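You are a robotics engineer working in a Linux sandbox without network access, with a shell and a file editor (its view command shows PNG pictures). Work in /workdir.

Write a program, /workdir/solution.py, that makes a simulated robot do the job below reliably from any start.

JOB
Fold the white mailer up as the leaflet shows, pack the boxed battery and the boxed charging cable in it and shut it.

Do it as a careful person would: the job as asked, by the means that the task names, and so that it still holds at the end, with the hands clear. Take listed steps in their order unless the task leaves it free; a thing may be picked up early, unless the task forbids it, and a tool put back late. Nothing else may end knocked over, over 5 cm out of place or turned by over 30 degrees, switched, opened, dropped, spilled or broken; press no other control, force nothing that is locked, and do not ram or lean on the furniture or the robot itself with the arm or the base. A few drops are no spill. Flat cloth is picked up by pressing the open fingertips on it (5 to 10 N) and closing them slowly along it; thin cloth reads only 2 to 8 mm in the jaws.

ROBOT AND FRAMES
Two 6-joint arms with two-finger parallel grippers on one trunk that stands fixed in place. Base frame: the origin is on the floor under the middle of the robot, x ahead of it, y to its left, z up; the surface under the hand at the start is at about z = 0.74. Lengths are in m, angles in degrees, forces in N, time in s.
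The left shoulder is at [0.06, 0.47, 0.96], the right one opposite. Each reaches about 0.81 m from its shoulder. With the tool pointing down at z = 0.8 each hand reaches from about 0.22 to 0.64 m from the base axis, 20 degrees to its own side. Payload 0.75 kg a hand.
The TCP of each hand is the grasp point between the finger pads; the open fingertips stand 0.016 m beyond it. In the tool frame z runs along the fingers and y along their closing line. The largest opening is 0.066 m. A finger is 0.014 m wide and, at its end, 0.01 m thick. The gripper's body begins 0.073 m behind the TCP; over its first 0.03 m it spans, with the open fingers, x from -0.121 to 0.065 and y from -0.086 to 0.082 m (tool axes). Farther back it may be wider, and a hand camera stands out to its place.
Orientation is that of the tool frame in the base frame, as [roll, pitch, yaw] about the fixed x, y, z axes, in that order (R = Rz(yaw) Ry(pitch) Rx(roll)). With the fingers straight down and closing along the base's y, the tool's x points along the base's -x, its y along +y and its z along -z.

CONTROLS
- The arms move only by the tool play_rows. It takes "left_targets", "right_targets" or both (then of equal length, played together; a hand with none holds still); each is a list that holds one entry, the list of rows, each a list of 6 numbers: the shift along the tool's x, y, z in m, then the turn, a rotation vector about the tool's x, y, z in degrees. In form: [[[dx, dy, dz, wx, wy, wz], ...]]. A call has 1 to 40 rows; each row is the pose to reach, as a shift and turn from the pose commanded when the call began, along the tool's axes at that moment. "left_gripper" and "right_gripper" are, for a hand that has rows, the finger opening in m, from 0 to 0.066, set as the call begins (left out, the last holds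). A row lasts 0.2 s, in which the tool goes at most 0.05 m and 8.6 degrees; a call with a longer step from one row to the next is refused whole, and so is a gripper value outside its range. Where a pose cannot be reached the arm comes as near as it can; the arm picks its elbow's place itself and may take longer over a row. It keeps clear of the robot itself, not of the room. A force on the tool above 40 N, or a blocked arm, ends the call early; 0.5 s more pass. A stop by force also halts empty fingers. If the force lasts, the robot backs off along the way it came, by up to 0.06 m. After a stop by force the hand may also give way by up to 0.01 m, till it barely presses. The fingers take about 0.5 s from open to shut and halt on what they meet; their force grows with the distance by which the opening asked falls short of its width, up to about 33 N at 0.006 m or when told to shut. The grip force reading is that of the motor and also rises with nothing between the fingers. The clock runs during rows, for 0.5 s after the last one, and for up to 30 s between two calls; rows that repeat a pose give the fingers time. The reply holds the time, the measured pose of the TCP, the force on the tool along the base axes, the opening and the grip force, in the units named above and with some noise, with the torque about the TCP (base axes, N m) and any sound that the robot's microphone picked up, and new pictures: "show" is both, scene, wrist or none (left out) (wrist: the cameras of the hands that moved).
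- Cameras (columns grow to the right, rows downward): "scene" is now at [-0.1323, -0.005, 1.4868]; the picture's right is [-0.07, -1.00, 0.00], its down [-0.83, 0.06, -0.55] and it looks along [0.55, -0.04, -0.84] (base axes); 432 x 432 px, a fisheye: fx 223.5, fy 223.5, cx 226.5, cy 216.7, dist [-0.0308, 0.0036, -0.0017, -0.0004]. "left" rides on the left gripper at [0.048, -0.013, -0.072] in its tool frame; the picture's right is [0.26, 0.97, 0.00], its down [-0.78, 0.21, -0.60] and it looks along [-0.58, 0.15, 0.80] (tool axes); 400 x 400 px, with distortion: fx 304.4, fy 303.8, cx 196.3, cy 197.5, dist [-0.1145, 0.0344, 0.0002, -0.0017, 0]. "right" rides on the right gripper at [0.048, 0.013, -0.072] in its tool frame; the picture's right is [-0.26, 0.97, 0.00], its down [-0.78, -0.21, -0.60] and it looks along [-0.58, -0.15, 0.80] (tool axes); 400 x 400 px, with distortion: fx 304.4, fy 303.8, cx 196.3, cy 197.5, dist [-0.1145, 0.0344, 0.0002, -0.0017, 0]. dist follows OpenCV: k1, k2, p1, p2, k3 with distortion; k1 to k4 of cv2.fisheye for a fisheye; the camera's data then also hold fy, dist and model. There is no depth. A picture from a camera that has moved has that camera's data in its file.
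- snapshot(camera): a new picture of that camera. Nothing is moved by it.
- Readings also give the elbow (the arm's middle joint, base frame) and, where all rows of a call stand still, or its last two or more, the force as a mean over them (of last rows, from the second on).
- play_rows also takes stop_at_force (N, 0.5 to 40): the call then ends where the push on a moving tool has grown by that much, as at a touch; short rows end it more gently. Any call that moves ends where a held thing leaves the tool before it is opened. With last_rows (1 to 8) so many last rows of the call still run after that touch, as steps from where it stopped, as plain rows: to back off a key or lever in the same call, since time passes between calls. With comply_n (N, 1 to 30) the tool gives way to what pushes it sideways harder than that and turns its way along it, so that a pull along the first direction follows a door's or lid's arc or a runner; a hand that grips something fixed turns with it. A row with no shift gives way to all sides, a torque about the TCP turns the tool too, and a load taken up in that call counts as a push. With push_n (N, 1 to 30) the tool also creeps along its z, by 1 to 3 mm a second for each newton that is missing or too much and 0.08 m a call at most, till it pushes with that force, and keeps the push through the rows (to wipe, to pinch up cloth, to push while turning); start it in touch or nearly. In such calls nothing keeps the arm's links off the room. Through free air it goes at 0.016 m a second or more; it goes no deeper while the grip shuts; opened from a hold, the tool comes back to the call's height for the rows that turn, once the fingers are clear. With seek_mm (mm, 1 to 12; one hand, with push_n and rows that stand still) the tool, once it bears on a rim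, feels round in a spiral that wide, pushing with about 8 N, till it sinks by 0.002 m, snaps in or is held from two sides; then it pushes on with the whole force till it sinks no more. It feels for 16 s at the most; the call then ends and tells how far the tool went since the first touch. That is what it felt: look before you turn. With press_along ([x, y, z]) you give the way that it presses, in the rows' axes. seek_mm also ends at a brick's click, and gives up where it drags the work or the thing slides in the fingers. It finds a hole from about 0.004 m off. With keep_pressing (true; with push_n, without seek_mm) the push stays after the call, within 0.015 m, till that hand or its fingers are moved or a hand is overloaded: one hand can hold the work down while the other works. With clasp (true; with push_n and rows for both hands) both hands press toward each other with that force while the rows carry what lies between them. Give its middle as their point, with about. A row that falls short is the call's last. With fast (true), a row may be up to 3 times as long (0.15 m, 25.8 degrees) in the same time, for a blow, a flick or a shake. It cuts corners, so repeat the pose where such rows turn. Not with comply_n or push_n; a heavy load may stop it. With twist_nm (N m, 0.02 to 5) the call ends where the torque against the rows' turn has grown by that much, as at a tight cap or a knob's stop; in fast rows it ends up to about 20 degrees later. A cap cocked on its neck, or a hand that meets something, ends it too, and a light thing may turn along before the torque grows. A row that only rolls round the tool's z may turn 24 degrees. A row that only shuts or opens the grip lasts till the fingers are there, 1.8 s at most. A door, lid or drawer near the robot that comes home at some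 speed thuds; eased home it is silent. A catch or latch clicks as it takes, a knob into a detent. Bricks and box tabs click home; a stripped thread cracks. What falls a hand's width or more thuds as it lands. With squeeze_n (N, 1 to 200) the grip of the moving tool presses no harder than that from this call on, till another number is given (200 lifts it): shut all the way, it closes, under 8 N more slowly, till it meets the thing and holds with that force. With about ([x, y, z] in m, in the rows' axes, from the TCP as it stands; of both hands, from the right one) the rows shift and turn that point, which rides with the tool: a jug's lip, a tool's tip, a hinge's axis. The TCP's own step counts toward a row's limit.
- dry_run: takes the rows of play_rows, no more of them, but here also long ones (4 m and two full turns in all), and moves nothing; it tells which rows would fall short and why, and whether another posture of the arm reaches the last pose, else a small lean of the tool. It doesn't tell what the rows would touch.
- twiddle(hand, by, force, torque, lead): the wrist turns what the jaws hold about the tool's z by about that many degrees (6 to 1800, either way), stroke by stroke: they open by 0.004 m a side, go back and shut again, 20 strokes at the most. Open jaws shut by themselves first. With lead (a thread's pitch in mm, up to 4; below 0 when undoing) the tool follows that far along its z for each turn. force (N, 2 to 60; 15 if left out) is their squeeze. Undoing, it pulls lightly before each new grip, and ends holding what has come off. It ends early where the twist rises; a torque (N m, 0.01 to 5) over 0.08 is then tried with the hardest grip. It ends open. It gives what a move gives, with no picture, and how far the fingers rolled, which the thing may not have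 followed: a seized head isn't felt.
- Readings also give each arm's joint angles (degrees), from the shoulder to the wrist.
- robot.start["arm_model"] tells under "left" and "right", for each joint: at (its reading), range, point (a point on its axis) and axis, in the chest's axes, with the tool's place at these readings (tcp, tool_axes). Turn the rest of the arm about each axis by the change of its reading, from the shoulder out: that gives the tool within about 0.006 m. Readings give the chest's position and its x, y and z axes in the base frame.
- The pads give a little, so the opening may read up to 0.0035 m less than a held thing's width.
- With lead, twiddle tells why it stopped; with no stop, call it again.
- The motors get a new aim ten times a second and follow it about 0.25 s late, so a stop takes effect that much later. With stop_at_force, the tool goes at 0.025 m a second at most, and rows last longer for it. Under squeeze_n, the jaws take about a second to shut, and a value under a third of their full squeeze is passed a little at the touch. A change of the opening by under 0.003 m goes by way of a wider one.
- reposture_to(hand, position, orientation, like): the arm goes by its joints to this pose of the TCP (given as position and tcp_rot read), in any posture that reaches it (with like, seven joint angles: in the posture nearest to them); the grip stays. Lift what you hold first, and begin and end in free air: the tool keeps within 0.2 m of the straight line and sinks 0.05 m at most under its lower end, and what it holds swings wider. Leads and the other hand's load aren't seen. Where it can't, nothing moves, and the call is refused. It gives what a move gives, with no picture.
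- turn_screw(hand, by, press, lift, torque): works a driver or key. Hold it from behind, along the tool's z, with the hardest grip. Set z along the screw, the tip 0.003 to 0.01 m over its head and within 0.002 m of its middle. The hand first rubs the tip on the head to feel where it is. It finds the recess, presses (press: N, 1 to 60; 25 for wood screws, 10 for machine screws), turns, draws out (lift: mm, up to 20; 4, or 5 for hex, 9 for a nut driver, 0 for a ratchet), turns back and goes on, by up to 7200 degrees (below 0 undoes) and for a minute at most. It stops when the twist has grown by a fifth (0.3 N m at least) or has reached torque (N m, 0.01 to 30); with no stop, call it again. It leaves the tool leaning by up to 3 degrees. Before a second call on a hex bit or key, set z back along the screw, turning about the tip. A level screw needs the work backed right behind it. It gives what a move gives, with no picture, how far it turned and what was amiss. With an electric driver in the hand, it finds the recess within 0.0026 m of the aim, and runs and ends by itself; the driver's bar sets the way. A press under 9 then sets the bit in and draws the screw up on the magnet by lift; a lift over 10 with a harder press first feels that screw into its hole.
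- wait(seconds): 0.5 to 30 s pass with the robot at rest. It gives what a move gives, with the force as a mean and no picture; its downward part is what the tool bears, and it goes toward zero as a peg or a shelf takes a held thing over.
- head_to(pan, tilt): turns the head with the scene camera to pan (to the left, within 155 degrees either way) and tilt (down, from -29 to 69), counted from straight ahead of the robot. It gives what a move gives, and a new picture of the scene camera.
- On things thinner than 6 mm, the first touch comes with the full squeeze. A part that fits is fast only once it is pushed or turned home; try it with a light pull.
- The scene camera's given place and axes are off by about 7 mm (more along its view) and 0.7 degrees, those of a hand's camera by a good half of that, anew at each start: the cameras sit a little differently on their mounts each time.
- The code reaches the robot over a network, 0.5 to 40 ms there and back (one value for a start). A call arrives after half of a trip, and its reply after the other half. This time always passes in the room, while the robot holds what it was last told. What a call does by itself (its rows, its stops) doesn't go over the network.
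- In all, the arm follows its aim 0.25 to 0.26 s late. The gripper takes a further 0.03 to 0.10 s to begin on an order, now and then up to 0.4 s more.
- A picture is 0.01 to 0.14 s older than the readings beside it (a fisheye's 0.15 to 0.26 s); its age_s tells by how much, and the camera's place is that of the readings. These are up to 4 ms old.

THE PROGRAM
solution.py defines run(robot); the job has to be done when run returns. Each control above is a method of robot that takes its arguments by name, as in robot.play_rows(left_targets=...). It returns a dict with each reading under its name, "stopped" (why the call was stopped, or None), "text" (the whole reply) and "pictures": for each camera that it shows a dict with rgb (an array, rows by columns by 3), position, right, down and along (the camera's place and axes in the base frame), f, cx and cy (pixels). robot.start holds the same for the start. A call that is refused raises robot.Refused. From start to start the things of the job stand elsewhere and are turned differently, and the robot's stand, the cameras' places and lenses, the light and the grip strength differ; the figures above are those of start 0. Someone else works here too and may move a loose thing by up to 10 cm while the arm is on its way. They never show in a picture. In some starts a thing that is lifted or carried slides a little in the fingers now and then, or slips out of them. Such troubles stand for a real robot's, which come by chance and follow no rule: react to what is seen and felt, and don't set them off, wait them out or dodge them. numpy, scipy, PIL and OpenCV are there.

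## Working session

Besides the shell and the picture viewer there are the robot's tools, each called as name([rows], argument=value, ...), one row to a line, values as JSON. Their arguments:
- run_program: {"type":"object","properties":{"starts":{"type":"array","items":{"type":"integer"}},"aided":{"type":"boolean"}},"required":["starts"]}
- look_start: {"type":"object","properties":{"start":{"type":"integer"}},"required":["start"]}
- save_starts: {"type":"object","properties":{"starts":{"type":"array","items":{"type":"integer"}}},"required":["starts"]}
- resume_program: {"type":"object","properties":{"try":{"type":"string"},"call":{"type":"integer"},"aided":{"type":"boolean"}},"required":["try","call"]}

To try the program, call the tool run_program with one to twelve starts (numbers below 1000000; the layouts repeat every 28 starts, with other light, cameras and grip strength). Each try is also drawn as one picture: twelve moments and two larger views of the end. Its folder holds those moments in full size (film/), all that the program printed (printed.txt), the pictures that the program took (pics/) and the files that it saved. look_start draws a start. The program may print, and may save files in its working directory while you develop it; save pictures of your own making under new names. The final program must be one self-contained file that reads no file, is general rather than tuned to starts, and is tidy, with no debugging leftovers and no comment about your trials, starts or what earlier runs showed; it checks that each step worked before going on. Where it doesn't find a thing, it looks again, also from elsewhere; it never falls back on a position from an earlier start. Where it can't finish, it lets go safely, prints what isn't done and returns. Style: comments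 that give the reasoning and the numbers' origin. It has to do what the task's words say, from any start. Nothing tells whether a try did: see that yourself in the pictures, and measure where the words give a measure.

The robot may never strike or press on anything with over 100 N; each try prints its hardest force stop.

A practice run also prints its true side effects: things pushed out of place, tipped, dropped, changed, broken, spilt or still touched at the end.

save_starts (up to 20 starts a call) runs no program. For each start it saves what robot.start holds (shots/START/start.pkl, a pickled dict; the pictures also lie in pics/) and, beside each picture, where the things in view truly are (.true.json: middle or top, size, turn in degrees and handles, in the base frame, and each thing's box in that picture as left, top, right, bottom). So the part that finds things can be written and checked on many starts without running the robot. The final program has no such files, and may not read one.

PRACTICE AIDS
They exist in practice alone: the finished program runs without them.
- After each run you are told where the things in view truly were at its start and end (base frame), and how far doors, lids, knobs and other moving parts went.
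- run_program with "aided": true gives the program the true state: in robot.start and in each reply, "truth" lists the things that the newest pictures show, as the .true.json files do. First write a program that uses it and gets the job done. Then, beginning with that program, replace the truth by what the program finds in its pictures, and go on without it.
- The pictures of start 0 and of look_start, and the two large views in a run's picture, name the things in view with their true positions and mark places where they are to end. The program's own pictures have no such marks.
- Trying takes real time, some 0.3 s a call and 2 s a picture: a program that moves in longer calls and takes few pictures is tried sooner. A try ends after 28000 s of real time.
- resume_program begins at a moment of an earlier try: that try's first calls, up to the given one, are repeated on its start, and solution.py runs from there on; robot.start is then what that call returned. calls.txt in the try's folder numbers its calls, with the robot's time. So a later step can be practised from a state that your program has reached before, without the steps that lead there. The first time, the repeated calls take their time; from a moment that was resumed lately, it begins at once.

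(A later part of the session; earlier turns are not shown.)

```bash
cd /workdir; cat n/fold.py n/dev.py n/steps.py
```

```text
def keyed(knots, step=9):
    """Rows at even steps of the first column, interpolated between the knots."""
    knots = np.array(knots, float)
    return [knots[0]] + [k for a, b in zip(knots, knots[1:]) for k in np.linspace(a, b, int(abs(b[0] - a[0]) / step) + 2)[1:]]


def leading(R, p, direction):
    """Pose that puts the outer edge of the shut finger that leads in this direction at p."""
    return pose(p - R[:, 1] * 10 * np.sign(R[:, 1] @ direction), R)


def swung(folds, name, across, angle, radius):
    """The point of a panel's outside at this distance from its hinge, if the panel is turned to this angle."""
    parent, hinge, away, _ = PANELS[name]
    return apply(frames(folds)[parent], hinge + across * abs(np.cross(away, Z)) + radius * (away * cos(angle) + Z * sin(angle))
                 + CARD / 2 * (away * sin(angle) - Z * cos(angle)))


def lifting(h, folds, name, across, knots, sink=0):
    """knots: angle, radius, the hand's three tilt angles"""
    return [leading(tilt(h, *lean), swung(folds, name, across, angle, radius) - Z * sink, -PANELS[name][2])
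            for angle, radius, *lean in keyed(knots)]


def catch_edge(job, h, name, across, length, lean):
    """Puts the finger on the table before a flat panel's edge and presses it against that edge."""
    def at(angle, radius, sink):
        return lifting(h, job.folds, name, across, [(angle, length + radius, *lean)], sink)[0]
    job.approach(h, at(0, 8, 0), 0, Z * 15)
    job.move({h: at(0, 8, 4)}, step=5)
    sink = at(0, 8, 0)[2, 3] - job.where(h)[2, 3] + 1
    job.move({h: [at(0, 8, sink), at(0, -7, sink)]}, step=3)
    say('catch', name, round(sink, 1), job.where(h)[:3, 3] - at(0, 0, 0)[:3, 3])
    job.move({h: [at(a, -7, sink) for a in (11, 22, 33, 44)]}, step=6, rest=3)
    truth(job, 'pass1', (NAME[h],), False)
    job.move({h: [at(36, 8, sink), at(18, 9, sink), at(0, 7, sink - 1), at(0, -6, sink - 1)]}, step=6)
    truth(job, 'pass2', (NAME[h],), False)
    return sink - 1


def pinching(folds, name, x, y, pitch, flip):
    """Pose of a hand that holds a panel at this point of the flat blank, its fingers lying in the panel's plane."""
    z = -np.array([np.sign(x) * cos(pitch), sin(pitch), 0])
    return frames(folds)[name] @ pose([x, y, CARD / 2], np.c_[np.cross(Z * flip, z), Z * flip, z])
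import pickle,traceback
LOG=[]; TRUTH={}; SEEN={}
def say(*a):
    np.set_printoptions(precision=1,suppress=True,linewidth=200)
    open('out.txt','a').write(' '.join(str(x) for x in a)+'\n')
def note_call(rig,name,r):
    rig.n=getattr(rig,'n',0)+1
    LOG.append(dict(n=rig.n,name=name,r=r,arm={h:dict(a.__dict__) for h,a in rig.arm.items()}))
    extra=[l[:170] for l in r['text'].split('\n') if l.strip() and not l.startswith(('left_','right_','time','chest','head','taken','stops so far')) and 'joints allow' not in l]
    if extra: say('call',rig.n,extra)
def flat(o):
    if type(o).__name__ in CLS: return ('@obj',type(o).__name__,flat(o.__dict__))
    if isinstance(o,dict): return {k:flat(v) for k,v in o.items()}
    if isinstance(o,list): return [flat(v) for v in o]
    return o
CLS=('Job','Rig','Arm','View','Item')
def unflat(o):
    if isinstance(o,tuple) and len(o)==3 and isinstance(o[0],str) and o[0]=='@obj':
        x=object.__new__(globals()[o[1]]); x.__dict__.update(unflat(o[2])); return x
    if isinstance(o,dict): return {k:unflat(v) for k,v in o.items()}
    if isinstance(o,list): return [unflat(v) for v in o]
    return o
def ckpt(job,name):
    rb=job.rig.robot; job.rig.robot=None; job.rig.heard=job.rig.heard[-3000:]
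    pickle.dump(flat(job),open(f'ck_{name}.pkl','wb')); job.rig.robot=rb; say('CKPT',name,'call',job.rig.n,'t',job.rig.last['time_s'])
def restore(robot,path):
    job=unflat(pickle.load(open('/workdir/runs/'+path,'rb'))); job.rig.robot=robot; return job
TN={'front wall':'front','back wall':'back','lid':'lid','tuck flap':'tuck','white mailer':'floor'}
for _s in HANDS:
    for _a,_b in (('front ear','front ear'),('back ear','back ear'),('lid wing','wing'),('outer wall','outer'),('wall top','top'),('inner wall','inner')): TN[NAME[_s]+' '+_a]=(_b,_s)
def short(n): return n if isinstance(n,str) else NAME[n[1]][0].upper()+''.join(w[0] for w in n[0].split())
def fmt(folds): return ' '.join(f'{short(n)}={a:.0f}' for n,a in folds.items() if abs(a)>0.9 or n in SEEN)
def parse_truth(things):
    t={TN.get(x['name'].replace('white mailer ',''),x['name']):x for x in things}
    return t
def truth(job,tag='',cams=('scene',),adopt=True):
    """aided: print the true state and take it over"""
    t={}
    for c in cams: t.update(parse_truth(job.rig.call('snapshot',camera=c).get('truth',[])))
    if not t: return t
    TRUTH.update(t); folds={n:t[n]['now'] for n in PANELS if n in t and 'now' in t[n]}
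    allf={**job.folds,**folds}; F=frames(allf)
    known=[n for n in folds if n in ('front','back','lid','tuck') and (PANELS[n][0]=='floor' or PANELS[n][0] in folds) or n[0]=='outer']
    A=np.array([apply(F[n],PANELS[n][1]) for n in known]+([[0,0,0]] if 'floor' in t else []))
    Bw=np.array([t[n]['pivot'] for n in known]+([t['floor']['centre']] if 'floor' in t else []))*1000
    if len(A)<2: say('  T',job.rig.n,tag,'?',fmt(folds)); return t
    f=lambda x:np.r_[(apply(mailer_pose(x),A)-Bw)[:,:2].ravel(),(x[2]-t['floor']['yaw'])*2 if 'floor' in t else 0]
    p=least_squares(f,job.place).x
    if not hasattr(job,'bias'): job.bias=job.place-p; job.bias[2]=0
    say('T',job.rig.n,tag,'moved',p+job.bias-job.place,*(['tilt',t['floor']['tilt']] if t.get('floor',{}).get('tilt') else []),fmt({n:a for n,a in folds.items() if abs(a-SEEN.get(n,999))>0.7}))
    SEEN.update({n:a for n,a in folds.items() if abs(a-SEEN.get(n,999))>0.7})
    if adopt: job.place=p+job.bias; job.folds=allf
    return t
def run(robot):
    try: main(robot)
    except Exception as e: say(traceback.format_exc()[-900:])
    finally: pickle.dump(LOG,open('log.pkl','wb'))
def check_hands(rig,paths,grip):
    worst=999
    for i in range(0,max(map(len,paths.values()))):
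        T={h:fk(h,(paths[h][min(i,len(paths[h])-1)][0] if h in paths else rig.arm[h].q)+rig.arm[h].zero) for h in HANDS}
        if gap(T[LEFT],T[RIGHT])[0]>400: continue
        w={h:(grip or {}).get(h,rig.arm[h].opening) for h in HANDS}
        worst=min(worst,*(np.min(hand_distance(T[h],w[h],np.concatenate(hand_points(T[-h],w[-h])))) for h in HANDS))
    if worst<20: say('HANDS',rig.n+1,round(worst))
def go(J,h,poses,tag,cams=None,**k):
    J.move({h:poses},**k); e=J.where(h)[:3,3]-J.aim(h)[:3,3]
    truth(J,f'{tag} e{e.round(1)} w{J.rig.width(h):.0f} F{np.round(J.rig.last[NAME[h]+"_wrist_force"])}',cams or ('scene',NAME[h]))
def straddle(h,x,z,lean,opening,y=-4):
    R=tilt(h,lean,-3,-90)
    return pose([h*(x-opening/2*cos(lean)),y,z+opening/2*sin(lean)],R)
def lead(h,x,z,lean,opening=0,y=-4):
    R=tilt(h,lean,-3,-90); d=opening/2+10
    return pose([h*(x+d*cos(lean)),y,z-d*sin(lean)],R)
def polar(a,r): return 90.7+r*cos(a),0.9+r*sin(a)
def pinch_front(J,h,x=60,z=36,lean=28):
    T=pose([x*h,-53.6,z],tilt(h,lean,0,0)); off=-Y*46*cos(J.folds['front'])
    J.approach(h,shifted(T,off),30,-T[:3,2]*45); J.move({h:shifted(T,off)})
    J.rig.grip({h:0},squeeze_n=200)
    go(J,h,[T],'pinched',('scene',NAME[-h]),step=2)
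def ear(J,h,wall,peak):
    n=(wall+' ear',h); k=-1 if wall=='front' else 1
    u,r,t0,t1=(36,27,(39,-1,65),(44,-1,66)) if k<0 else (35,33,(52,-14,155),(52,-19,153))
    def P(a0,a1):
        return [pushing({**J.folds,wall:np.interp(a,(0,90),(J.folds[wall],92)),n:a},n,h*(88.4+u),k*(53.6+r),tilt(h,*np.add(t0,np.subtract(t1,t0)*max(a,0)/147))) for a, in keyed([[a0],[a1]],10)]
    a0=min(J.folds.get(n,0),0)-22
    J.approach(h,P(a0,0)[0],0,np.array([h*15,0,20]))
    go(J,h,P(a0,peak),f'{n}',('scene','left','right'),step=7)
    J.rig.wait(5)
    go(J,h,P(peak,66),'rest',('scene','left','right'),step=10)
    J.move({h:shifted(J.aim(h),np.array([h*25,0,25]))})
def side_up(J,h):
    g=J.rig; n=('inner',h)
    s=catch_edge(J,h,n,-8,56.4,(-8,-8,90))
    L=lambda *k:lifting(h,J.folds,n,-8,k,s); J.folds[('top',h)]=J.folds[('outer',h)]=0
    go(J,h,L((0,50,-8,-8,90),(25,50,4,-4,90),(45,47,19,0,90),(62,39,32,0,90)),'62',step=5)
    A=lambda *k:[leading(tilt(h,*l),np.array([h*polar(a,r)[0],-8,polar(a,r)[1]]),-h*X) for a,r,*l in keyed(k)]
    go(J,h,A((23,88,32,0,90),(60,88,36,0,88),(108,88,44,-4,82))[1:],'up',step=8)
    g.wait(4)
    go(J,h,A((108,88,44,-4,82),(54,92,34,0,88),(42,122,30,0,90))[1:],'back',step=12)
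def nudge(J,h):
    P=lambda *k:[pushing({'back':a},('wing',h),h*114,185,tilt(h,35,8,175)) for a, in keyed(k,4)]
    J.approach(h,P([72])[0],0,np.array([h*15,5,10]))
    go(J,h,P([72],[97]),'nudge',('scene',),step=6,rest=3)
    go(J,h,P([97],[78]),'nudged',('scene',),step=8)
def inward(J,h,a,b): return {h:J.world(pose())[:3,:3]@[-h*a,0,-b]}
def stroke(J,h):
    A=lambda *k:[lead(h,*polar(a,r),l,0) for a,r,l in keyed(k)]
    J.approach(h,lead(h,170,40,14,0),0,np.array([h*8,0,30]))
    J.move({h:lead(h,170,40,14,0)})
    go(J,h,A((30,74,14),(60,70,15),(94,68,8)),'stop',step=6)
    go(J,h,[lead(h,82,66,0)],'s1',step=2,push=inward(J,h,5,4),rest=2)
    go(J,h,[lead(h,79,61,-8)],'s2',step=2,push=inward(J,h,4,8),rest=2)
    go(J,h,[lead(h,79,60,-8)],'s3',step=2,push=inward(J,h,2,10),rest=20)
    J.move({h:lead(h,79,61,-5)},push={h:0*Z})
    go(J,h,[lead(h,95,75,0),lead(h,120,105,10)],'free',step=6)
def roll_in(J,h):
    g=J.rig; w=42
    go(J,h,[lead(h,122,88,19,w)],'open',grip={h:w},step=8,rest=2)
    go(J,h,[lead(h,*polar(a,r),19,w) for a,r in keyed([(66,76),(80,69),(115,66)])],'arc',step=5)
    go(J,h,[straddle(h,91,40,15,w)],'d',step=3,push=inward(J,h,2,0))
    go(J,h,[straddle(h,91,19,3,w)],'e',step=3,push=inward(J,h,2,0))
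    go(J,h,[straddle(h,88,18,0,0)],'centre',step=4,push={h:0*Z})
    ckpt(J,f'centre{h}')
    g.grip({h:0},squeeze_n=200); truth(J,f'shut {g.width(h)}',(NAME[h],))
    g.grip({h:0},rest=6,squeeze_n=3); truth(J,f'eased {g.width(h)}',(NAME[h],))
    go(J,h,[straddle(h,88,14,0,0)],'down',push=inward(J,h,0,4),step=1,rest=3)
    g.grip({h:24},squeeze_n=200)
    go(J,h,[straddle(h,88,20,0,0),straddle(h,88,85,0,0)],'up',push={h:0*Z})
def unpinch(J,h):
    J.rig.grip({h:24}); T=J.aim(h); J.move({h:shifted(T,-T[:3,2]*50)})
def pack(J,h,name,width,x):
    g=J.rig; t=truth(J,'item')[name]
    grasp=pose([0,0,4.5],tilt(h,0,-12,-90))
    c=np.array(t['centre'])*1000+[*J.bias[:2],0]
    T=max((mailer_pose([c[0],c[1],t['yaw']+a])@grasp for a in (0,180)),key=lambda T:joint_room(ik(h,T)))
    J.travel(h,shifted(T,Z*45),66)
    g.move({h:T},step=8)
    g.grip({h:0},squeeze_n=25); say('width',g.width(h),np.round(g.last[NAME[h]+'_wrist_force']))
    g.move({h:shifted(T,Z*110)},show='wrist')
    P=shifted(grasp,[h*x,2.5,CARD])
    J.travel(h,J.world(shifted(P,[0,-12,85])),0)
    go(J,h,[shifted(P,[0,-12,85])],'over')
    go(J,h,[shifted(P,[0,0,60]),shifted(P,Z*8),P],'in',step=7)
    g.grip({h:width+7})
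    go(J,h,[shifted(P,[0,-3,26])],'out',step=7)
    t=TRUTH[name]; say(name,apply(inv(mailer_pose(J.place)),np.array(t['centre'])*1000+[*J.bias[:2],0]),t['yaw']-J.place[2])
    return P
def shove(J,h,P,name):
    g=J.rig; g.grip({h:0})
    A=shifted(P,[-h*46,0,2]); B=shifted(P,[-h*8,0,2])
    go(J,h,[shifted(A,[0,-3,24]),A,B],'shoved',step=6)
    J.move({h:[shifted(B,[-h*5,0,0]),shifted(B,[-h*5,-15,90])]})
    t=TRUTH[name]; say(name,apply(inv(mailer_pose(J.place)),np.array(t['centre'])*1000+[*J.bias[:2],0]),t['yaw']-J.place[2])
def items(J):
    J.travel(LEFT,PARK[LEFT])
    P=pack(J,RIGHT,'boxed battery',52,20); shove(J,RIGHT,P,'boxed battery'); J.travel(RIGHT,PARK[RIGHT])
    P=pack(J,LEFT,'boxed charging cable',46,24); J.move({LEFT:shifted(P,[0,-15,90])}); J.travel(LEFT,PARK[LEFT])
def tuck_grip(J,h,lid,tuck): return pinching({'back':J.folds['back'],'lid':lid,'tuck':tuck},'tuck',h*35,215.5+24,76,h)
def pinch_tuck(J,h):
    T=tuck_grip(J,h,J.folds.get('lid',0),0)
    J.approach(h,T,50,-T[:3,2]*50); J.move({h:T},step=8)
    J.rig.grip({h:0},squeeze_n=200); truth(J,f'tuck held {J.rig.width(h)}',('scene',NAME[-h]))
def wing(J,h,peak):
    n=('wing',h)
    def P(a0,a1): return [pushing({**J.folds,'lid':0,n:a},n,h*(82.3+36),111.6+60,tilt(h,*np.add((48,20,178),np.array((12,-35,-7))*max(a,0)/160))) for a, in keyed([[a0],[a1]],10)]
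    J.approach(h,P(-22,0)[0],0,np.array([h*30,5,15]))
    go(J,h,P(-22,60),'w60',('scene','left','right'),step=7)
    go(J,h,P(60,peak),'peak',('scene','left','right'),step=7)
    J.rig.wait(5)
    go(J,h,P(peak,66),'rest',('scene','left','right'),step=10)
    J.move({h:shifted(J.aim(h),np.array([h*25,0,10]))})
def bend_tuck(J,h):
    P=lambda *k:[tuck_grip(J,h,l,t) for t,l in keyed(k,6)]
    go(J,h,P((0,0),(100,-8)),'tuck',('scene','left','right'),step=7)
    J.rig.wait(5)
    go(J,h,P((100,-8),(60,0)),'tuck back',step=7)
    J.rig.grip({h:30}); T=J.aim(h); go(J,h,[shifted(T,-T[:3,2]*50)],'free',('scene','left','right'))
def on_tuck(J,h,lid,tuck,lean,w,d=30):
    f={'back':86,'lid':lid+4,'tuck':tuck}; R=turn(X*-lean)@tilt(h,16,0,180); fwd=R[:,1]*np.sign(-R[1,1])
    k=10*(lid+tuck+lean<90)
    return pose(on_panel(f,'tuck',h*5,215.5+d+k)[0]-fwd*(w/2+k)+7*R[:,0]*np.sign(R[2,0]),R)
def on_lid(J,h,lid,lean,w,a=40):
    f={'back':86,'lid':lid+4}; R=turn(X*-lean)@tilt(h,16,0,180); fwd=R[:,1]*np.sign(-R[1,1])
    return pose(on_panel(f,'lid',h*5,215.5-a)[0]+fwd*w/2+7*R[:,0]*np.sign(R[2,0]),R)
def close_lid(J,h):
    w=43; C=('scene','left','right')
    P=lambda *k:[on_tuck(J,h,l,t,b,w) for _,l,t,b in keyed(k,6)]
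    J.approach(h,P((0,-3,32,-10))[0],w,Z*8)
    go(J,h,P((0,-3,32,-10),(20,-3,52,-8),(55,5,85,0)),'85',C,step=6)
    go(J,h,P((0,5,85,0),(28,30,95,0)),'30',C,step=6)
    go(J,h,P((0,30,95,0),(24,47,110,0)),'47',C,step=6)
    go(J,h,P((0,47,110,0),(24,66,112,-18)),'66',C,step=5)
    say(on_tuck(J,h,66,112,-18,w)[:3,3],on_lid(J,h,66,-18,w)[:3,3])
    Q=lambda *k:[on_lid(J,h,l,b,w) for l,b in keyed(k,3)]
    go(J,h,Q((66,-18),(76,-2)),'76',C,step=4)
    go(J,h,Q((76,-2),(90,2)),'90',C,step=4)
    J.rig.press(h,-5*Z); J.rig.wait(8); truth(J,'pressed',C)
    J.rig.press(h,0*Z)
    go(J,h,[shifted(J.aim(h),Z*60)],'off',C)
    J.rig.wait(10); truth(J,'later',C)
```

```bash
cd /workdir; sed -n 95,180p n/eye_old.py; for f in e1 e2 e8 e9 e10; do echo "#### $f"; cat n/$f.py; done; echo; cat tmp/fake.py; echo ----; cat tmp/v1.py; ls runs | tail -30; ls runs/070_start5 runs/066_start5
```

```text
        kernel = (rim / rim.sum() + 0.5 * shape / shape.sum() - 1.5 * around / around.sum()) / 3
        match = cv2.filter2D(score.astype(np.float32), -1, kernel, borderType=cv2.BORDER_CONSTANT)
        i, j = np.unravel_index(match.argmax(), match.shape)
        if match[i, j] > best[0]:
            best = (match[i, j], np.r_[[xs[i], ys[j]] - R @ [0, 60], yaw])
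    return best


def find_edges(view, camera, P, N, reach):
    blue = cv2.GaussianBlur(view.rgb[..., 2], (0, 0), 0.8)
    uv = view.project(P, camera)
    along, out = view.project(P + np.cross(Z, N) * 2, camera) - uv, view.project(P + N * 2, camera) - uv
    normal = np.c_[along[:, 1], -along[:, 0]]
    normal *= (np.sign((normal * out).sum(1)) / (np.linalg.norm(normal, axis=1) + 1e-9))[:, None]
    s = np.arange(-reach - 1, reach + 1.1, 0.5)
    values = sample(blue, uv[:, None] + normal[:, None] * s[:, None])
    drop, s = values[:, :-4] - values[:, 4:], s[2:-2]
    i, k = np.arange(len(P)), np.clip(drop.argmax(1), 1, len(s) - 2)
    a, b, c = drop[i, k - 1], drop[i, k], drop[i, k + 1]
    edge = uv + normal * (s[k] + 0.25 * np.clip((a - c) / np.minimum(a - 2 * b + c, -1e-6), -2, 2))[:, None]
    card, wood = sample(view.rgb, edge - normal * 3) + 1, sample(view.rgb, edge + normal * 3) + 1
    ok = ((b > 8) & (wood[:, 0] > 0.55 * card[:, 0]) & (card[:, 2] / card[:, 0] > 0.72)
          & (wood[:, 2] / wood[:, 0] < 0.85 * card[:, 2] / card[:, 0])
          & (edge > 4).all(1) & (edge < len(blue) - 5).all(1) & (apply(inv(camera), P)[:, 2] > 30))
    return P[ok], edge[ok], normal[ok]


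def edge_errors(view, camera, P, edge, normal):
    return ((view.project(P, camera) - edge) * normal).sum(1)


def match_blank(view, place, reaches=(30, 20, 10, 5, 3)):
    start, x = inv(mailer_pose(place)) @ view.camera, np.zeros(6)
    for reach in reaches:
        found = find_edges(view, start @ twist(x), *BLANK_RIM, reach)

        def errors(x):
            return np.r_[edge_errors(view, start @ twist(x), *found), x / [10, 10, 10, 3, 3, 3] * reach / 10]
        x = least_squares(errors, x, loss='soft_l1' if reach > 10 else 'cauchy', f_scale=reach / 6,
                          x_scale=[10, 10, 10, 1, 1, 1]).x
    return found if len(found[0]) > 50 and np.median(abs(errors(x))) < 0.5 else None


BLANK_RIM = blank_rim()


def survey_postures(h, place, count=6):
    rng, options = np.random.default_rng(3), []
    for _ in range(20000):
        at = apply(mailer_pose(place), [rng.uniform(-30, 100) * h, rng.uniform(-20, 120), 0])
        eye = at + rng.uniform([-150, -170, 200], [150, 170, 330])
        T = looking(h, eye, at, rng.uniform(0, 360))
        q = ik(h, T)
        if joint_room(q) > 6 and T[2, 3] > 850 and T[2, 2] < -0.55 and 250 < T[0, 3] < 500 and abs(q[3]) < 60 and eye[0] > 220:
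            options.append(q)
        if len(options) == 60:
            break
    options, chosen = np.array(options), options[:1]
    while len(chosen) < count:
        apart = np.min([np.linalg.norm((options - q) * [3, 2, 2, 2, 2, 1], axis=1) for q in chosen], 0)
        chosen.append(options[apart.argmax()])
    return sorted(chosen, key=lambda q: q[5])


def calibrate(rig, place):
    shots = []
    for h in HANDS:
        for q in survey_postures(h, place):
            picture = rig.swing({h: [q]}, show='wrist')['pictures'][NAME[h]]
            q = rig.read_joints(h)
            view = View(picture, hand_camera(h, q, np.zeros(6), np.zeros(6)))
            found = match_blank(view, place)
            if found:
                shots.append((h, q, view, found))
        rig.swing({h: [ik(h, PARK[h])]})
    spread = np.tile([1.5] * 6 + [3, 3, 5, 0.4, 0.4, 0.4], 2)

    def errors(x):
        to_mailer, arms = inv(mailer_pose(place + x[24:])), dict(zip(HANDS, x[:24].reshape(2, 2, 6)))
        return np.concatenate([x[:24] / spread * 1.5] + [edge_errors(view, to_mailer @ hand_camera(h, q, *arms[h]), *found)
                                                         for h, q, view, found in shots])
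    fit = least_squares(errors, np.zeros(27), loss='soft_l1', f_scale=0.7)
    for h, (zero, mount) in zip(HANDS, fit.x[:24].reshape(2, 2, 6)):
        rig.arm[h].zero, rig.arm[h].mount = zero, mount
    say('calibrated', len(shots), np.median(abs(fit.fun)).round(2), place + fit.x[24:])
    return place + fit.x[24:]
#### e1
def main(robot):
    J=restore(robot,'018_start2/ck_cal.pkl'); g=J.rig; del J.bias; truth(J)
    for k in range(2):
        for h in HANDS: J.hold(h,120,0,15,-30,opening=0,force=4)
        say([J.where(h)[:3,3] for h in HANDS])
        G={h:J.aim(h) for h in HANDS}; goal=np.array([345,0,-90.])
        g.move({h:[mailer_pose(p)@G[h] for p in np.linspace(J.place,goal,6)[1:]] for h in HANDS},step=5)
        J.place=goal; say([J.where(h)[:3,3] for h in HANDS])
        for h in HANDS: J.let_go(h)
        truth(J)
    ckpt(J,'canon')
#### e2
def lift_front(J):
    g=J.rig; h=LEFT
    J.hold(RIGHT,57,44,(24.9,14.9,211),56); truth(J,'held',('left',))
    s=catch_edge(J,h,'front',-45,58,(5,12,0))
    L=lambda *k:lifting(h,J.folds,'front',-45,k,s)
    J.move({h:L((0,50,5,12,0),(45,50,10,5,0),(75,44,15,-4,3))},step=5,rest=0)
    s=0
    go(J,h,L((75,44,15,-4,3),(110,44,22,-2,3),(125,45,24,-1,3)),'peak',step=6)
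    g.wait(5)
    go(J,h,L((125,45,24,-1,3),(110,46,22,-2,3),(55,48,15,-4,3)),'rest',('left','scene'),step=8)
def lift_ear(J):
    g=J.rig; h=LEFT; n=('back ear',h)
    s=catch_edge(J,h,n,76,48.6,(-5,-8,95))
    L=lambda *k:lifting(h,J.folds,n,76,k,s)
    J.move({h:L((0,41,-5,-8,95),(45,41,3,-5,100))},step=4,rest=0)
    go(J,h,L((45,41,3,-5,100),(75,35,12,-3,105),(112,36,24,-1,110)),'112',step=5)
    g.wait(5)
    go(J,h,L((112,36,24,-1,110),(40,40,20,-1,110)),'rest',step=8)
def back_wall(J):
    g=J.rig; h=LEFT; n=('back ear',h)
    J.let_go(h,Z*40-X*20); J.let_go(RIGHT)
    J.hold(RIGHT,143,-4,(39,-8.3,168),58,22); truth(J,'held',('scene',))
    def P(*knots):
        return [pinching({'back':a,n:e},n,-88.4-28,53.6+46,p,-1) for a,e,p in keyed(knots,7)]
    T=P((0,62,23))[0]
    J.approach(h,T,26,-T[:3,2]*30); J.move({h:T},step=6)
    g.grip({h:0},squeeze_n=15); say(g.width(h))
    go(J,h,P((0,62,23),(70,31,43),(105,-33,38)),'105',('scene',),step=5)
    go(J,h,P((105,-33,38),(163,-65,30)),'163',('scene','right','left'),step=5)
    g.wait(6); truth(J,'wait',('scene','left'))
    go(J,h,P((163,-65,30),(105,-33,38),(93,15,41)),'93',('scene',),step=5)
    g.grip({h:26}); T=J.aim(h); J.move({h:shifted(T,-T[:3,2]*35)}); truth(J,'free',('scene','left'))
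def main(robot):
    J=restore(robot,'024_start5/ck_canon.pkl')
    lift_front(J)
    lift_ear(J)
    ckpt(J,'ear')
    back_wall(J)
    ckpt(J,'back')
#### e8
def back_wall(J):
    g=J.rig; h=LEFT; n=('back ear',h)
    J.let_go(h,Z*40-X*20); J.let_go(RIGHT)
    J.hold(RIGHT,180,0,(24,0,0),66,17); truth(J,'held',('scene',))
    def P(*knots):
        return [pinching({'back':a,n:e},n,-88.4-28,53.6+46,p,-1) for a,e,p in keyed(knots,7)]
    T=P((0,62,23))[0]
    J.approach(h,T,26,-T[:3,2]*30); J.move({h:T},step=6)
    g.grip({h:0},squeeze_n=15); say(g.width(h))
    go(J,h,P((0,62,23),(70,28,41),(105,-40,40)),'105',('scene',),step=5)
    go(J,h,P((105,-40,40),(163,-70,29)),'163',('scene','right','left'),step=5)
    g.wait(6); truth(J,'wait',('scene','left'))
    go(J,h,P((163,-70,29),(105,-40,40),(93,10,41)),'93',('scene',),step=5)
    g.grip({h:26}); T=J.aim(h); J.move({h:shifted(T,-T[:3,2]*35)}); truth(J,'free',('scene','left'))
def main(robot):
    J=restore(robot,'048_start5/ck_ear.pkl')
    back_wall(J)
    ckpt(J,'back')
#### e9
def main(robot):
    J=restore(robot,'068_start5/ck_tuck.pkl'); g=J.rig
    g.move({LEFT:looking(LEFT,np.array([330,230,960.]),[370,0,790],90)}) if 0 else None
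    close_lid(J,RIGHT)
#### e10
def main(robot):
    J=restore(robot,'059_start5/ck_shut.pkl'); g=J.rig; h=LEFT; w=42
    F=lambda a,b:{h:J.world(pose())[:3,:3]@[-h*a,0,-b]}
    def O(x,z,l,w=w): return straddle(h,x,z,l,w)
    def G(T,tag,**k):
        J.move({h:T},**k); P=apply(J.where(h),[0,0,0]); R=J.where(h)[:3,:3]; d=R[:,1]*np.sign(R[0,1]*h)*g.width(h)/2
        truth(J,f'{tag} I{(P-d)[[0,2]].round()} O{(P+d)[[0,2]].round()} w{g.width(h):.0f} F{np.round(g.last["left_wrist_force"])}',('scene','left'))
    def H(*a,**k):
        try: G(*a,**k)
        except Failed: truth(J,f'stop w{g.width(h)}',('left',))
    H(O(86,22,0,0),'centre',step=2,rest=2)
    H(O(86,22,0,0),'sq3',grip={h:0},squeeze_n=3,rest=6)
    H(O(86,22,0,0),'down',push=F(0,4),rest=3)
    H(O(86,22,0,0),'w6',push=F(0,4),grip={h:6},squeeze_n=200,rest=4)
    H(O(86,16,0,0),'w6 down',push=F(0,4),step=1,rest=2)
    H(O(86,12,0,0),'w9',push=F(0,0),grip={h:9},step=1,rest=2)
    H(O(86,12,0,0),'w14',grip={h:14},rest=4)
    H(O(86,12,0,0),'w40',grip={h:40},rest=4)

# offline: run main() against a robot that does exactly what is asked (finds planning errors)
import sys,time
src=open('/workdir/solution.py').read(); exec(src)
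np.set_printoptions(precision=1,suppress=True,linewidth=200)
say=lambda *a:print(*a)
def truth(*a,**k): return {}
def ckpt(*a): pass
def fcall(self,name,**args):
    self.n=getattr(self,'n',0)+1
    return {**self.last,'stopped':None}
Rig.call=fcall
Rig.read_joints=lambda self,h:self.arm[h].q
t=time.time(); main(None); print('ok',round(time.time()-t,1),'s')
----
import json,pickle,time
exec(open('n/geo.py').read()); exec(open('n/eye.py').read())
np.set_printoptions(precision=1,suppress=True,linewidth=200)
IT=[Item('battery',(52,84,16),RIGHT),Item('cable',(46,80,18),LEFT)]
for k in range(20):
    st=pickle.load(open(f'shots/{k}/start.pkl','rb')); v=View(st['pictures']['scene'])
    t={x['name']:x for c in ('left','right','scene') for x in (lambda j:j if isinstance(j,list) else j['things'])(json.load(open(f'shots/{k}/pics/000_{c}.true.json')))}
    tr=lambda n:np.r_[np.array(t[n]['centre'][:2])*1000,t[n]['yaw']]
    t0=time.time(); sc,p=find_blank(v)
    m=lambda x:mailer_faces(v,mailer_pose(p+x),{})
    f=fit_outline(v,card_colour(v,m(0)),m,[8,8,4],(5,3,2))
    e0=p+f.x-tr('white mailer'); out=[f'{sc:.2f}',p-tr('white mailer'),e0,f'{f.share:.2f} {len(f.index)}']
    for it,n in zip(IT,('boxed battery','boxed charging cable')):
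        xs,ys=np.arange(170,720,3.),np.arange(-640,640,3.)
        s,q=it.find(v,xs,ys); e=q-tr(n)-[*e0[:2],0]; e[2]=wrap(e[2],180)
        v2=View(st['pictures']['scene']); cv2.circle(v2.rgb,tuple(v.project(np.r_[q[:2],750]).round().astype(int).tolist()),14,(200,180,150),-1)
        s2,q2=it.find(v2,xs,ys)
        out+=[f'| {s:.2f} ({s2:.2f})',e]
    print(k,*out)
print(time.time()-t0)
041_start5
042_start5
043_start5
044_start5
045_start5
046_start5
047_start5
048_start5
049_start5
050_start5
051_start5
052_start5
053_start5
054_start5
055_start5
056_start5
057_start5
058_start5
059_start5
060_start5
061_start5
062_start5
063_start5
064_start5
065_start5
066_start5
067_start5
068_start5
069_start5
070_start5
runs/066_start5:
calls.txt
ck_centre1.pkl
ck_tray.pkl
film.png
log.pkl
out.txt
printed.txt
solution.py

runs/070_start5:
calls.txt
film.png
log.pkl
out.txt
printed.txt
solution.py
```

View /workdir/start0/pics/000_scene.png

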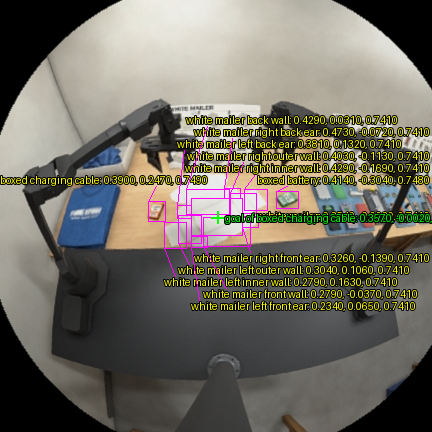

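```bash
cd /workdir; for r in 024 048 049 061 062 063 064 065 066 067 068 069; do echo "#### $r"; awk '/^def main/{p=1} p' runs/${r}_start5/solution.py | cut -c1-220; done
```

```text
#### 024
def main(robot):
    J=Job(robot); g=J.rig; J.set_up(); truth(J); say('bias',J.bias)
    for k in range(2):
        for h in HANDS: J.hold(h,120,0,15,-30,opening=0,force=4)
        G={h:J.aim(h) for h in HANDS}; goal=J.place+(np.array([345,0,-90.])-J.place)*1.2
        g.move({h:[mailer_pose(p)@G[h] for p in np.linspace(J.place,goal,6)[1:]] for h in HANDS},step=5)
        J.place=goal
        for h in HANDS: J.let_go(h)
        truth(J)
    J.travel(LEFT,PARK[LEFT]); ckpt(J,'canon')
    lift_front(J)
    ckpt(J,'front')
#### 048
def main(robot):
    J=restore(robot,'024_start5/ck_canon.pkl')
    lift_front(J)
    lift_ear(J)
    ckpt(J,'ear')
    back_wall(J)
    ckpt(J,'back')
#### 049
def main(robot):
    J=restore(robot,'048_start5/ck_ear.pkl')
    back_wall(J)
    ckpt(J,'back')
#### 061
def main(robot):
    J=restore(robot,'059_start5/ck_shut.pkl'); g=J.rig; h=LEFT; w=42
    F=lambda a,b:{h:J.world(pose())[:3,:3]@[-h*a,0,-b]}
    def O(x,z,l,w=w): return straddle(h,x,z,l,w)
    def G(T,tag,**k):
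        J.move({h:T},**k); P=apply(J.where(h),[0,0,0]); R=J.where(h)[:3,:3]; d=R[:,1]*np.sign(R[0,1]*h)*g.width(h)/2
        truth(J,f'{tag} I{(P-d)[[0,2]].round()} O{(P+d)[[0,2]].round()} w{g.width(h):.0f} F{np.round(g.last["left_wrist_force"])}',('scene','left'))
    def H(*a,**k):
        try: G(*a,**k)
        except Failed: truth(J,f'stop w{g.width(h)}',('left',))
    H(O(86,22,0,0),'centre',step=2,rest=2)
    H(O(86,22,0,0),'sq3',grip={h:0},squeeze_n=3,rest=6)
    H(O(86,22,0,0),'down',push=F(0,4),rest=3)
    H(O(86,22,0,0),'w6',push=F(0,4),grip={h:6},squeeze_n=200,rest=4)
    H(O(86,16,0,0),'w6 down',push=F(0,4),step=1,rest=2)
    H(O(86,12,0,0),'w9',push=F(0,0),grip={h:9},step=1,rest=2)
    H(O(86,12,0,0),'w14',grip={h:14},rest=4)
    H(O(86,12,0,0),'w40',grip={h:40},rest=4)
#### 062
def main(robot):
    J=restore(robot,'051_start5/ck_ears.pkl'); g=J.rig; h=LEFT
    side_up(J,h)
    J.folds.update({('outer',h):44,('inner',h):32})
    nudge(J,h)
    stroke(J,h); roll_in(J,h)
    J.folds.update({(k,h):90 for k in ('outer','top','inner','front ear','back ear')})
    unpinch(J,RIGHT); truth(J,'unpinched')
    J.travel(RIGHT,PARK[RIGHT])
    ckpt(J,'left')
    pinch_front(J,LEFT,48,38,28); h=RIGHT
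    ear(J,h,'back',140); ear(J,h,'front',135)
    ckpt(J,'ears')
    side_up(J,h)
    J.folds.update({('outer',h):44,('inner',h):32})
    stroke(J,h); roll_in(J,h)
    J.folds.update({(k,h):90 for k in ('outer','top','inner','front ear','back ear')})
    unpinch(J,LEFT); truth(J,'unpinched')
    ckpt(J,'tray')
#### 063
def main(robot):
    J=restore(robot,'062_start5/ck_ears.pkl'); g=J.rig; h=RIGHT
    side_up(J,h)
    J.folds.update({('outer',h):44,('inner',h):32})
    stroke(J,h); roll_in(J,h)
    J.folds.update({(k,h):90 for k in ('outer','top','inner','front ear','back ear')})
    unpinch(J,LEFT); truth(J,'unpinched')
    ckpt(J,'tray')
#### 064
def main(robot):
    J=restore(robot,'062_start5/ck_ears.pkl'); g=J.rig; h=RIGHT
    side_up(J,h)
    J.folds.update({('outer',h):44,('inner',h):32})
    stroke(J,h); roll_in(J,h)
    J.folds.update({(k,h):90 for k in ('outer','top','inner','front ear','back ear')})
    unpinch(J,LEFT); truth(J,'unpinched')
    ckpt(J,'tray')
#### 065
def main(robot):
    J=restore(robot,'062_start5/ck_left.pkl'); g=J.rig; h=RIGHT
    pinch_front(J,LEFT,52,38,30); h=RIGHT
    ear(J,h,'back',160); ear(J,h,'front',154)
    ckpt(J,'ears')
    side_up(J,h)
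    ckpt(J,'up')
    if J.folds['outer',h]<25: return
    stroke(J,h); roll_in(J,h)
    J.folds.update({(k,h):90 for k in ('outer','top','inner','front ear','back ear')})
    unpinch(J,LEFT); truth(J,'unpinched')
    ckpt(J,'tray')
#### 066
def main(robot):
    J=restore(robot,'065_start5/ck_up.pkl'); g=J.rig; h=RIGHT
    stroke(J,h); roll_in(J,h)
    J.folds.update({(k,h):90 for k in ('outer','top','inner','front ear','back ear')})
    unpinch(J,LEFT); truth(J,'unpinched')
    ckpt(J,'tray')
#### 067
def main(robot):
    J=restore(robot,'066_start5/ck_tray.pkl'); g=J.rig
    J.travel(RIGHT,PARK[RIGHT])
    items(J); truth(J,'packed')
    ckpt(J,'packed')
#### 068
def main(robot):
    J=restore(robot,'067_start5/ck_packed.pkl'); g=J.rig
    pinch_tuck(J,LEFT); wing(J,RIGHT,160); unpinch(J,LEFT); J.travel(LEFT,PARK[LEFT])
    J.folds['wing',RIGHT]=87
    pinch_tuck(J,RIGHT); wing(J,LEFT,160);J.folds['wing',LEFT]=87;  J.travel(LEFT,PARK[LEFT])
    ckpt(J,'wings')
    bend_tuck(J,RIGHT)
    ckpt(J,'tuck')
#### 069
def main(robot):
    J=restore(robot,'068_start5/ck_tuck.pkl'); g=J.rig
    g.move({LEFT:looking(LEFT,np.array([330,230,960.]),[370,0,790],90)}) if 0 else None
    close_lid(J,RIGHT)
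```

```bash
cd /workdir; for r in 024 048 049 065 066 067 068 070; do echo "#### $r"; cut -c1-170 runs/${r}_start5/out.txt | head -60; done
```

```text
#### 024
calibrated 12 0.29 [301.9 -10.8 -82.1]
  T 18  place [301.9 -10.8 -81.2] err [ 0.   0.  -0.9] tilt 0 
bias [-1.6 -2.6  0. ]
  T 30  place [353.    2.  -90.9] err [ 0.6  0.1 -0.9] tilt 0 
  T 42  place [345.6  -0.2 -90.8] err [-2.2 -0.2  0.9] tilt 0 
CKPT canon call 43 t 114.9
[ -39.7 -127.5    0.1]
[ -37.7 -122.3   -0.1]
[ -39.3 -104.8   28.1]
  T 51 p1 place [345.8  -0.2 -90.2] err [-0.2 -0.  -0.5] tilt 0 front=1
  T 53 rest place [345.9  -0.2 -90.2] err [-0.2 -0.   0. ] tilt 0 front=1
[-39.5 -98.1  37. ]
  T 55 p2 place [345.9  -0.2 -90.2] err [ 0. -0.  0.] tilt 0 
[-40.6 -69.1  43.8]
  T 57 p2b place [345.9  -0.2 -90.2] err [-0.  0. -0.] tilt 0 
[-35.5 -27.7  32.1]
  T 60 p2c place [347.   -0.8 -90.2] err [-1.   0.6  0. ] tilt 0 
  T 64 rest place [349.1  -2.  -90.8] err [-2.1  1.2  0.5] tilt 0 
CKPT front call 64 t 156.4
#### 048
T 47 held moved [ 1.1 -0.5  0.2] 
catch front 1.2 [ 0.8  2.1 -0.4]
T 52 pass1 moved [ 0.1 -0.3 -0.3] front=36
T 54 pass2 moved [ 0.1 -0.5 -0.3] front=12
T 58 peak e[ 2.3 -2.1  2.4] w0 F[-10.  10.   5.] moved [ 0.3 -0.5 -0.3] front=119
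T 62 rest e[-2.  -0.2  0.2] w0 F[1. 1. 4.] moved [-0.1 -0.3  0. ] front=69
catch ('back ear', -1) 2.6 [ 2.2  0.8 -1.3]
T 67 pass1 moved [-0.  -0.1 -0.1] Lbe=38
T 69 pass2 moved [-0.  -0.1 -0.1] Lbe=13
T 73 112 e[-0.9 -0.   0.9] w0 F[ 2. -2.  6.] moved [-0.  -0.1 -0.1] Lbe=108
T 77 rest e[-0.1 -1.3  0.8] w0 F[ 3. -3.  5.] moved [-0.2 -0.4  0.2] Lbe=62
CKPT ear call 77 t 182.1
T 85 held moved [-0.6 -0.6 -0.2] 
0.8
T 91 105 e[-0.1  1.4 -0.1] w1 F[-12.   5.   4.] moved [-1.   0.1  0.4] tilt 1 back=104 Lbe=-31 Rbe=1 Ro=1 Ri=-1
call 92 ['stopped in row 20 (right hand): the force on the tool passed its limit at 44 N (the readings are from after the stop); the commanded pose is now the measured on
lution.py", line 810, in back_wall
    go(J,h,P((105,-33,38),(163,-65,30)),'163',('scene','right','left'),step=5)
    ~~^^^^^^^^^^^^^^^^^^^^^^^^^^^^^^^^^^^^^^^^^^^^^^^^^^^^^^^^^^^^^^^^^^^^^^^^
  File "solution.py", line 780, in go
    J.move({h:poses},**k); e=J.where(h)[:3,3]-J.aim(h)[:3,3]
    ~~~~~~^^^^^^^^^^^^^^^
  File "solution.py", line 599, in move
    return self.rig.move({h: self.world(T) for h, T in targets.items()}, **options)
           ~~~~~~~~~~~~~^^^^^^^^^^^^^^^^^^^^^^^^^^^^^^^^^^^^^^^^^^^^^^^^^^^^^^^^^^^
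  File "solution.py", line 369, in move
    return self.play(paths, **options)
           ~~~~~~~~~^^^^^^^^^^^^^^^^^^
  File "solution.py", line 353, in play
    raise Failed(reply['stopped'])
<run_path>.Failed: stopped in row 20 (right hand): the force on the tool passed its limit at 44 N (the readings are from after the stop); the commanded pose is now the me

#### 049
T 85 held moved [ 0.2  0.1 -0.2] Lbe=61
1.3
T 91 105 e[ 0.2 -0.2  1. ] w1 F[-15.   7.   4.] moved [-2.  -0.2  0.7] tilt 1 back=105 Lbe=-39 Ri=1
T 95 163 e[-0.7  5.8  5.5] w2 F[ 15. -12.  -5.] moved [-6.5  0.9  1.4] tilt 1 back=150 Lbe=-71 Lo=1 Rbe=-15 Ro=-2 Rt=0
T 98 wait moved [-1.  -0.1  0.7] tilt 1 Rbe=-22
T 100 93 e[-0.8 -1.9 -1.8] w1 F[ 10.  -5. -11.] moved [-4.2  0.2  1. ] tilt 1 back=91 Lbe=8 Rbe=-10 Ro=1 Rt=-1
T 104 free moved [ 0.  -0.1 -0. ] back=88 Lbe=-12 Ro=-0
CKPT back call 104 t 236.8
#### 065
T 213 pinched e[ 0.2 -0.4  0.3] w2 F[-8.  9.  3.] moved [-0.1 -0.3  1.1] front=89 back=85 Lfe=90 Lbe=89 Lw=1 Lo=90 Lt=90 Li=90
T 219 ('back ear', 1) e[ 2.  -0.6 -2.9] w0 F[-7. -9.  6.] moved [ 0.7 -0.6 -0.7] Rbe=148
T 224 rest e[ 0.7 -0.7 -0.9] w0 F[-2.  1. -8.] moved [ 1.  -0.4 -0.1] Rbe=87
T 230 ('front ear', 1) e[ 1.1  1.  -1.1] w0 F[4. 1. 4.] moved [ 0.4 -0.2  0.8] Rfe=148
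T 235 rest e[ 0.2 -0.2 -0.4] w0 F[  8.   7. -10.] moved [ 0.  -0.1 -0.1] Rfe=87
CKPT ears call 236 t 461.6
catch ('inner', 1) 1.9 [ 4.6  0.1 -0.5]
T 241 pass1 moved [0.1 0.3 0.1] Rt=14 Ri=23
T 243 pass2 moved [-0.   0.1  0.1] Ri=6
T 246 62 e[ 1.2  0.2 -1.1] w0 F[2. 1. 4.] moved [0.3 0.2 0.2] Ro=9 Rt=11 Ri=30
T 249 up e[ 2.6  1.1 -2.4] w0 F[ -8. -10.   7.] moved [0.3 0.1 0. ] Rfe=90 Rbe=91 Ro=90 Rt=17
T 253 back e[-0.1  0.   0.5] w0 F[ 8.  8. -8.] moved [ 0.1  0.  -0.1] Rfe=87 Rbe=87 Ro=49 Rt=6 Ri=14
CKPT up call 253 t 493.4
T 258 stop e[ 0.8  0.1 -0.4] w0 F[ -8. -13.   2.] moved [-0.1 -0.1  0.1] Rfe=90 Rbe=90 Ro=90 Rt=7 Ri=15
T 261 s1 e[-6.5 -3.6 -2.5] w0 F[ -6. -17.   3.] moved [-0.4 -0.3 -0.2] Ro=90 Rt=45 Ri=26
T 264 s2 e[-5.7 -3.8 -5.2] w0 F[ -3. -12.   9.] moved [-0.3 -0.3 -0.2] Rt=92 Ri=16
T 267 s3 e[-4.1 -3.6 -4.7] w0 F[ 5. 10. 19.] moved [-0.3 -0.  -0.3] Ro=89 Rt=99 Ri=15
T 271 free e[0.2 0.6 0.7] w0 F[10. 12. -4.] moved [-0.  -0.1  0.4] Rbe=87 Ro=51 Rt=56
T 274 open e[0.3 0.1 1.7] w42 F[ 8.  9. -4.] moved [ 0.  0. -0.] 
T 277 arc e[ 0.6 -0.5  0.1] w42 F[ -7. -10.   4.] moved [ 0.2  0.  -0. ] Rbe=89 Ro=89 Rt=79 Ri=17
T 280 d e[-1.  -1.   1.6] w42 F[ -8. -16.   4.] moved [0.3 0.3 0.2] Ro=90 Rt=80 Ri=19
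T 283 e e[-1.   1.   2.7] w42 F[ -7. -18.   7.] moved [0.5 0.4 0.2] Rt=102 Ri=30
call 284 ['stopped in row 3 (right hand): the held thing left the tool; the commanded pose is now the measured one']
line 859, in main
    stroke(J,h); roll_in(J,h)
                 ~~~~~~~^^^^^
  File "solution.py", line 842, in roll_in
    go(J,h,[straddle(h,88,18,0,0)],'centre',step=4,push={h:0*Z})
    ~~^^^^^^^^^^^^^^^^^^^^^^^^^^^^^^^^^^^^^^^^^^^^^^^^^^^^^^^^^^
  File "solution.py", line 786, in go
    J.move({h:poses},**k); e=J.where(h)[:3,3]-J.aim(h)[:3,3]
    ~~~~~~^^^^^^^^^^^^^^^
  File "solution.py", line 599, in move
    return self.rig.move({h: self.world(T) for h, T in targets.items()}, **options)
           ~~~~~~~~~~~~~^^^^^^^^^^^^^^^^^^^^^^^^^^^^^^^^^^^^^^^^^^^^^^^^^^^^^^^^^^^
  File "solution.py", line 369, in move
    return self.play(paths, **options)
           ~~~~~~~~~^^^^^^^^^^^^^^^^^^
  File "solution.py", line 353, in play
    raise Failed(reply['stopped'])
<run_path>.Failed: stopped in row 3 (right hand): the held thing left the tool; the commanded pose is now the measured one

#### 066
T 258 stop e[ 0.9  0.1 -0.4] w0 F[ -8. -13.   1.] moved [-0.   0.4 -0.1] front=90 back=85 Lfe=90 Lw=1 Lo=90 Lt=89 Li=90 Rfe=90 Rbe=89 Ro=89 Rt=6 Ri=15
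T 261 s1 e[-5.2 -2.9 -2.3] w0 F[ -5. -16.   3.] moved [-0.1 -0.1 -0.1] Rfe=91 Ro=90 Rt=43 Ri=26
T 264 s2 e[-4.6 -3.4 -5. ] w0 F[ -3. -14.   8.] moved [-0.4 -0.2 -0.2] Rfe=90 Rt=94 Ri=14
T 267 s3 e[-3.5 -3.  -4.7] w0 F[ 4.  5. 18.] moved [-0.5 -0.3 -0.1] Ro=89 Rt=99
T 271 free e[0.3 0.7 1.2] w0 F[ 9. 12. -4.] moved [ 0.4 -0.   0.1] Rfe=87 Rbe=87 Ro=51 Rt=56
T 274 open e[0.6 0.5 1. ] w42 F[10. 10. -4.] moved [0.2 0.  0. ] 
T 277 arc e[ 0.6 -0.1  0.3] w42 F[ -6. -11.   5.] moved [-0.1 -0.1 -0. ] Rfe=89 Rbe=89 Ro=89 Rt=79 Ri=16
T 280 d e[-0.8 -1.2  1.8] w42 F[-10. -16.   5.] moved [0.  0.3 0.1] Ro=90 Rt=80 Ri=18
T 283 e e[-0.9  1.4  2.8] w42 F[ -8. -18.   6.] moved [ 0.3  0.3 -0. ] Rt=102 Ri=30
call 284 ['stopped in row 3 (right hand): the held thing left the tool; the commanded pose is now the measured one']
before -1 [279.   48.5 778. ]
after -1 [279.   48.5 778. ]
before 1 [332.1 -73.4 761.6]
after 1 [332.1 -81.6 760.3]
T 289 centre e[-0.8 -0.3  1.5] w42 F[ 5. 11. -7.] moved [-0.9 -0.7 -0.6] Ri=52
CKPT centre1 call 289 t 534.4
T 291 shut 5.6 moved [ 0.6 -0.5  0.1] Ro=90 Rt=76 Ri=104
T 293 eased 6.6 moved [-0.3 -0.7 -0.1] 
call 294 ['heard: click, click']
T 296 down e[-0.5 -0.3 -3. ] w7 F[4. 7. 9.] moved [-0.1  0.3 -0.1] Rt=91 Ri=90
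T 300 up e[0.  1.2 1.4] w24 F[-1. -1. -9.] moved [-0.  0. -0.] 
T 303 unpinched moved [ 0.  -0.2  0.1] 
CKPT tray call 303 t 548.3
#### 067
T 306 item moved [ 0.1  0.2 -0.2] Lw=1 Rfe=90 Ro=90 Rt=91
width 50.9 [-4. -2.  4.]
T 315 over e[ 0.3  0.2 -1. ] w51 F[1. 4. 4.] moved [-0.  -0.2  0.1] front=89 back=86 Lbe=89 Lt=89 Li=90 Ri=89
T 318 in e[ 2.   0.7 -0. ] w51 F[-2. -1.  6.] moved [ 0. -0. -0.] Lfe=90
T 322 out e[ 1.3 -0.3 -0.2] w59 F[ 6. 10. -8.] moved [ 0. -0.  0.] 
boxed battery [22.8  3.4 10. ] 0.8045476493490753
T 326 shoved e[-0.5  0.4  1.1] w0 F[ 8. 19. -7.] moved [ 0. -0.  0.] 
boxed battery [46.8  3.9 10. ] 1.804547636333865
  T 329 item ? tuck=-0 Lw=1 Li=90 Rw=0
width 44.4 [1. 2. 6.]
T 338 over e[-0.2  0.8 -0.5] w44 F[ 1. -3.  6.] moved [-0.  -0.1  0. ] Lo=90 Rbe=89
T 341 in e[-0.7  0.2  0.2] w44 F[ 0. -2.  8.] moved [-0.  0. -0.] 
T 345 out e[-1.8 -1.  -1.4] w54 F[ 6. -9. -8.] moved [ 0.   0.1 -0. ] 
boxed charging cable [-26.3   2.4  11. ] 180.80454763183724
  T 348 packed ? Lw=1 Li=90 Rw=0 Ri=89
CKPT packed call 348 t 641.2
#### 068
T 354 tuck held 0.6 moved [-0.1 -0.2  0.1] front=89 back=86 lid=1 Lfe=90 Lw=1 Lo=90 Lt=89 Li=90 Ro=90 Rt=91
T 359 w60 e[1.4 3.2 0.6] w0 F[14.  6. -6.] moved [-1.3  0.  -0.6] Rfe=90 Rbe=89 Rw=48 Ri=89
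T 363 peak e[ 1.5  0.5 -3. ] w0 F[-6. -7.  5.] moved [-0.1 -0.2  0.1] Rw=160
T 368 rest e[-0.1 -0.6 -1.9] w0 F[-11.  -5.   3.] moved [ 0.2 -0.4  0.3] Rw=94
T 378 tuck held 1.0 moved [-1.  -0.6  0.7] lid=0 tuck=1
T 384 w60 e[-1.3  3.5  0.4] w0 F[15. -5. -7.] moved [-3.6 -1.9  2.1] Lbe=89 Lw=47
T 388 peak e[-1.5  0.6 -2.2] w0 F[-8.  9.  7.] moved [ 0.8  0.6 -0.8] Lw=153
T 393 rest e[ 0.3 -0.6 -0.7] w0 F[-11.   6.   4.] moved [ 0.4  0.2 -0.1] Lw=90
CKPT wings call 395 t 718.0
T 399 tuck e[-0.5  0.3  0.7] w1 F[ -4. -12.   8.] moved [29.3 -0.1  0. ] lid=8 tuck=84
T 403 tuck back e[0.6 1.  1.2] w1 F[-2. -1. -2.] moved [14.9 -2.1  0. ] tilt 1 lid=6 tuck=54
T 408 free e[0.5 0.7 0.8] w30 F[ 6. 13. -5.] moved [ 0.9 -0.1 -0.1] lid=1 tuck=50
CKPT tuck call 408 t 734.6
#### 070
T 414 85 e[ 0.7 -0.6  0. ] w43 F[-5. -4.  2.] moved [-0.1 -0.9  0.1] front=89 back=86 lid=8 tuck=84 Lfe=90 Lbe=89 Lw=89 Lt=89 Li=90
T 418 30 e[-0.3  0.5  4.1] w43 F[13. 17. -0.] moved [ 0.  0. -0.] lid=30 tuck=89
T 422 47 e[-1.7 -0.8  2.7] w43 F[2. 3. 8.] moved [ 0.5  0.8 -0. ] lid=49 tuck=103
T 426 66 e[-1.9 -0.9  4.4] w43 F[ 7. 14.  0.] moved [ 2.4  1.  -0.9] lid=66 Lo=90
[ -1.7 -19.4  79.5] [ -1.7 -21.4  80.8]
T 430 76 e[-1.2  0.1  2.2] w43 F[-10. -14.   3.] moved [ 1.   0.3 -0. ] lid=76 tuck=96
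T 434 90 e[-0.6 -0.8  0.5] w43 F[-12. -14.   3.] moved [-0.2  0.1 -0. ] lid=91 tuck=88
T 439 pressed moved [ 0.1 -1.3  0.1] lid=97 tuck=82
T 444 off e[1.4 0.8 1. ] w43 F[-2. -3. -7.] moved [ 0.3 -0.  -0. ] 
T 448 later moved [-0.  0. -0.] 
```

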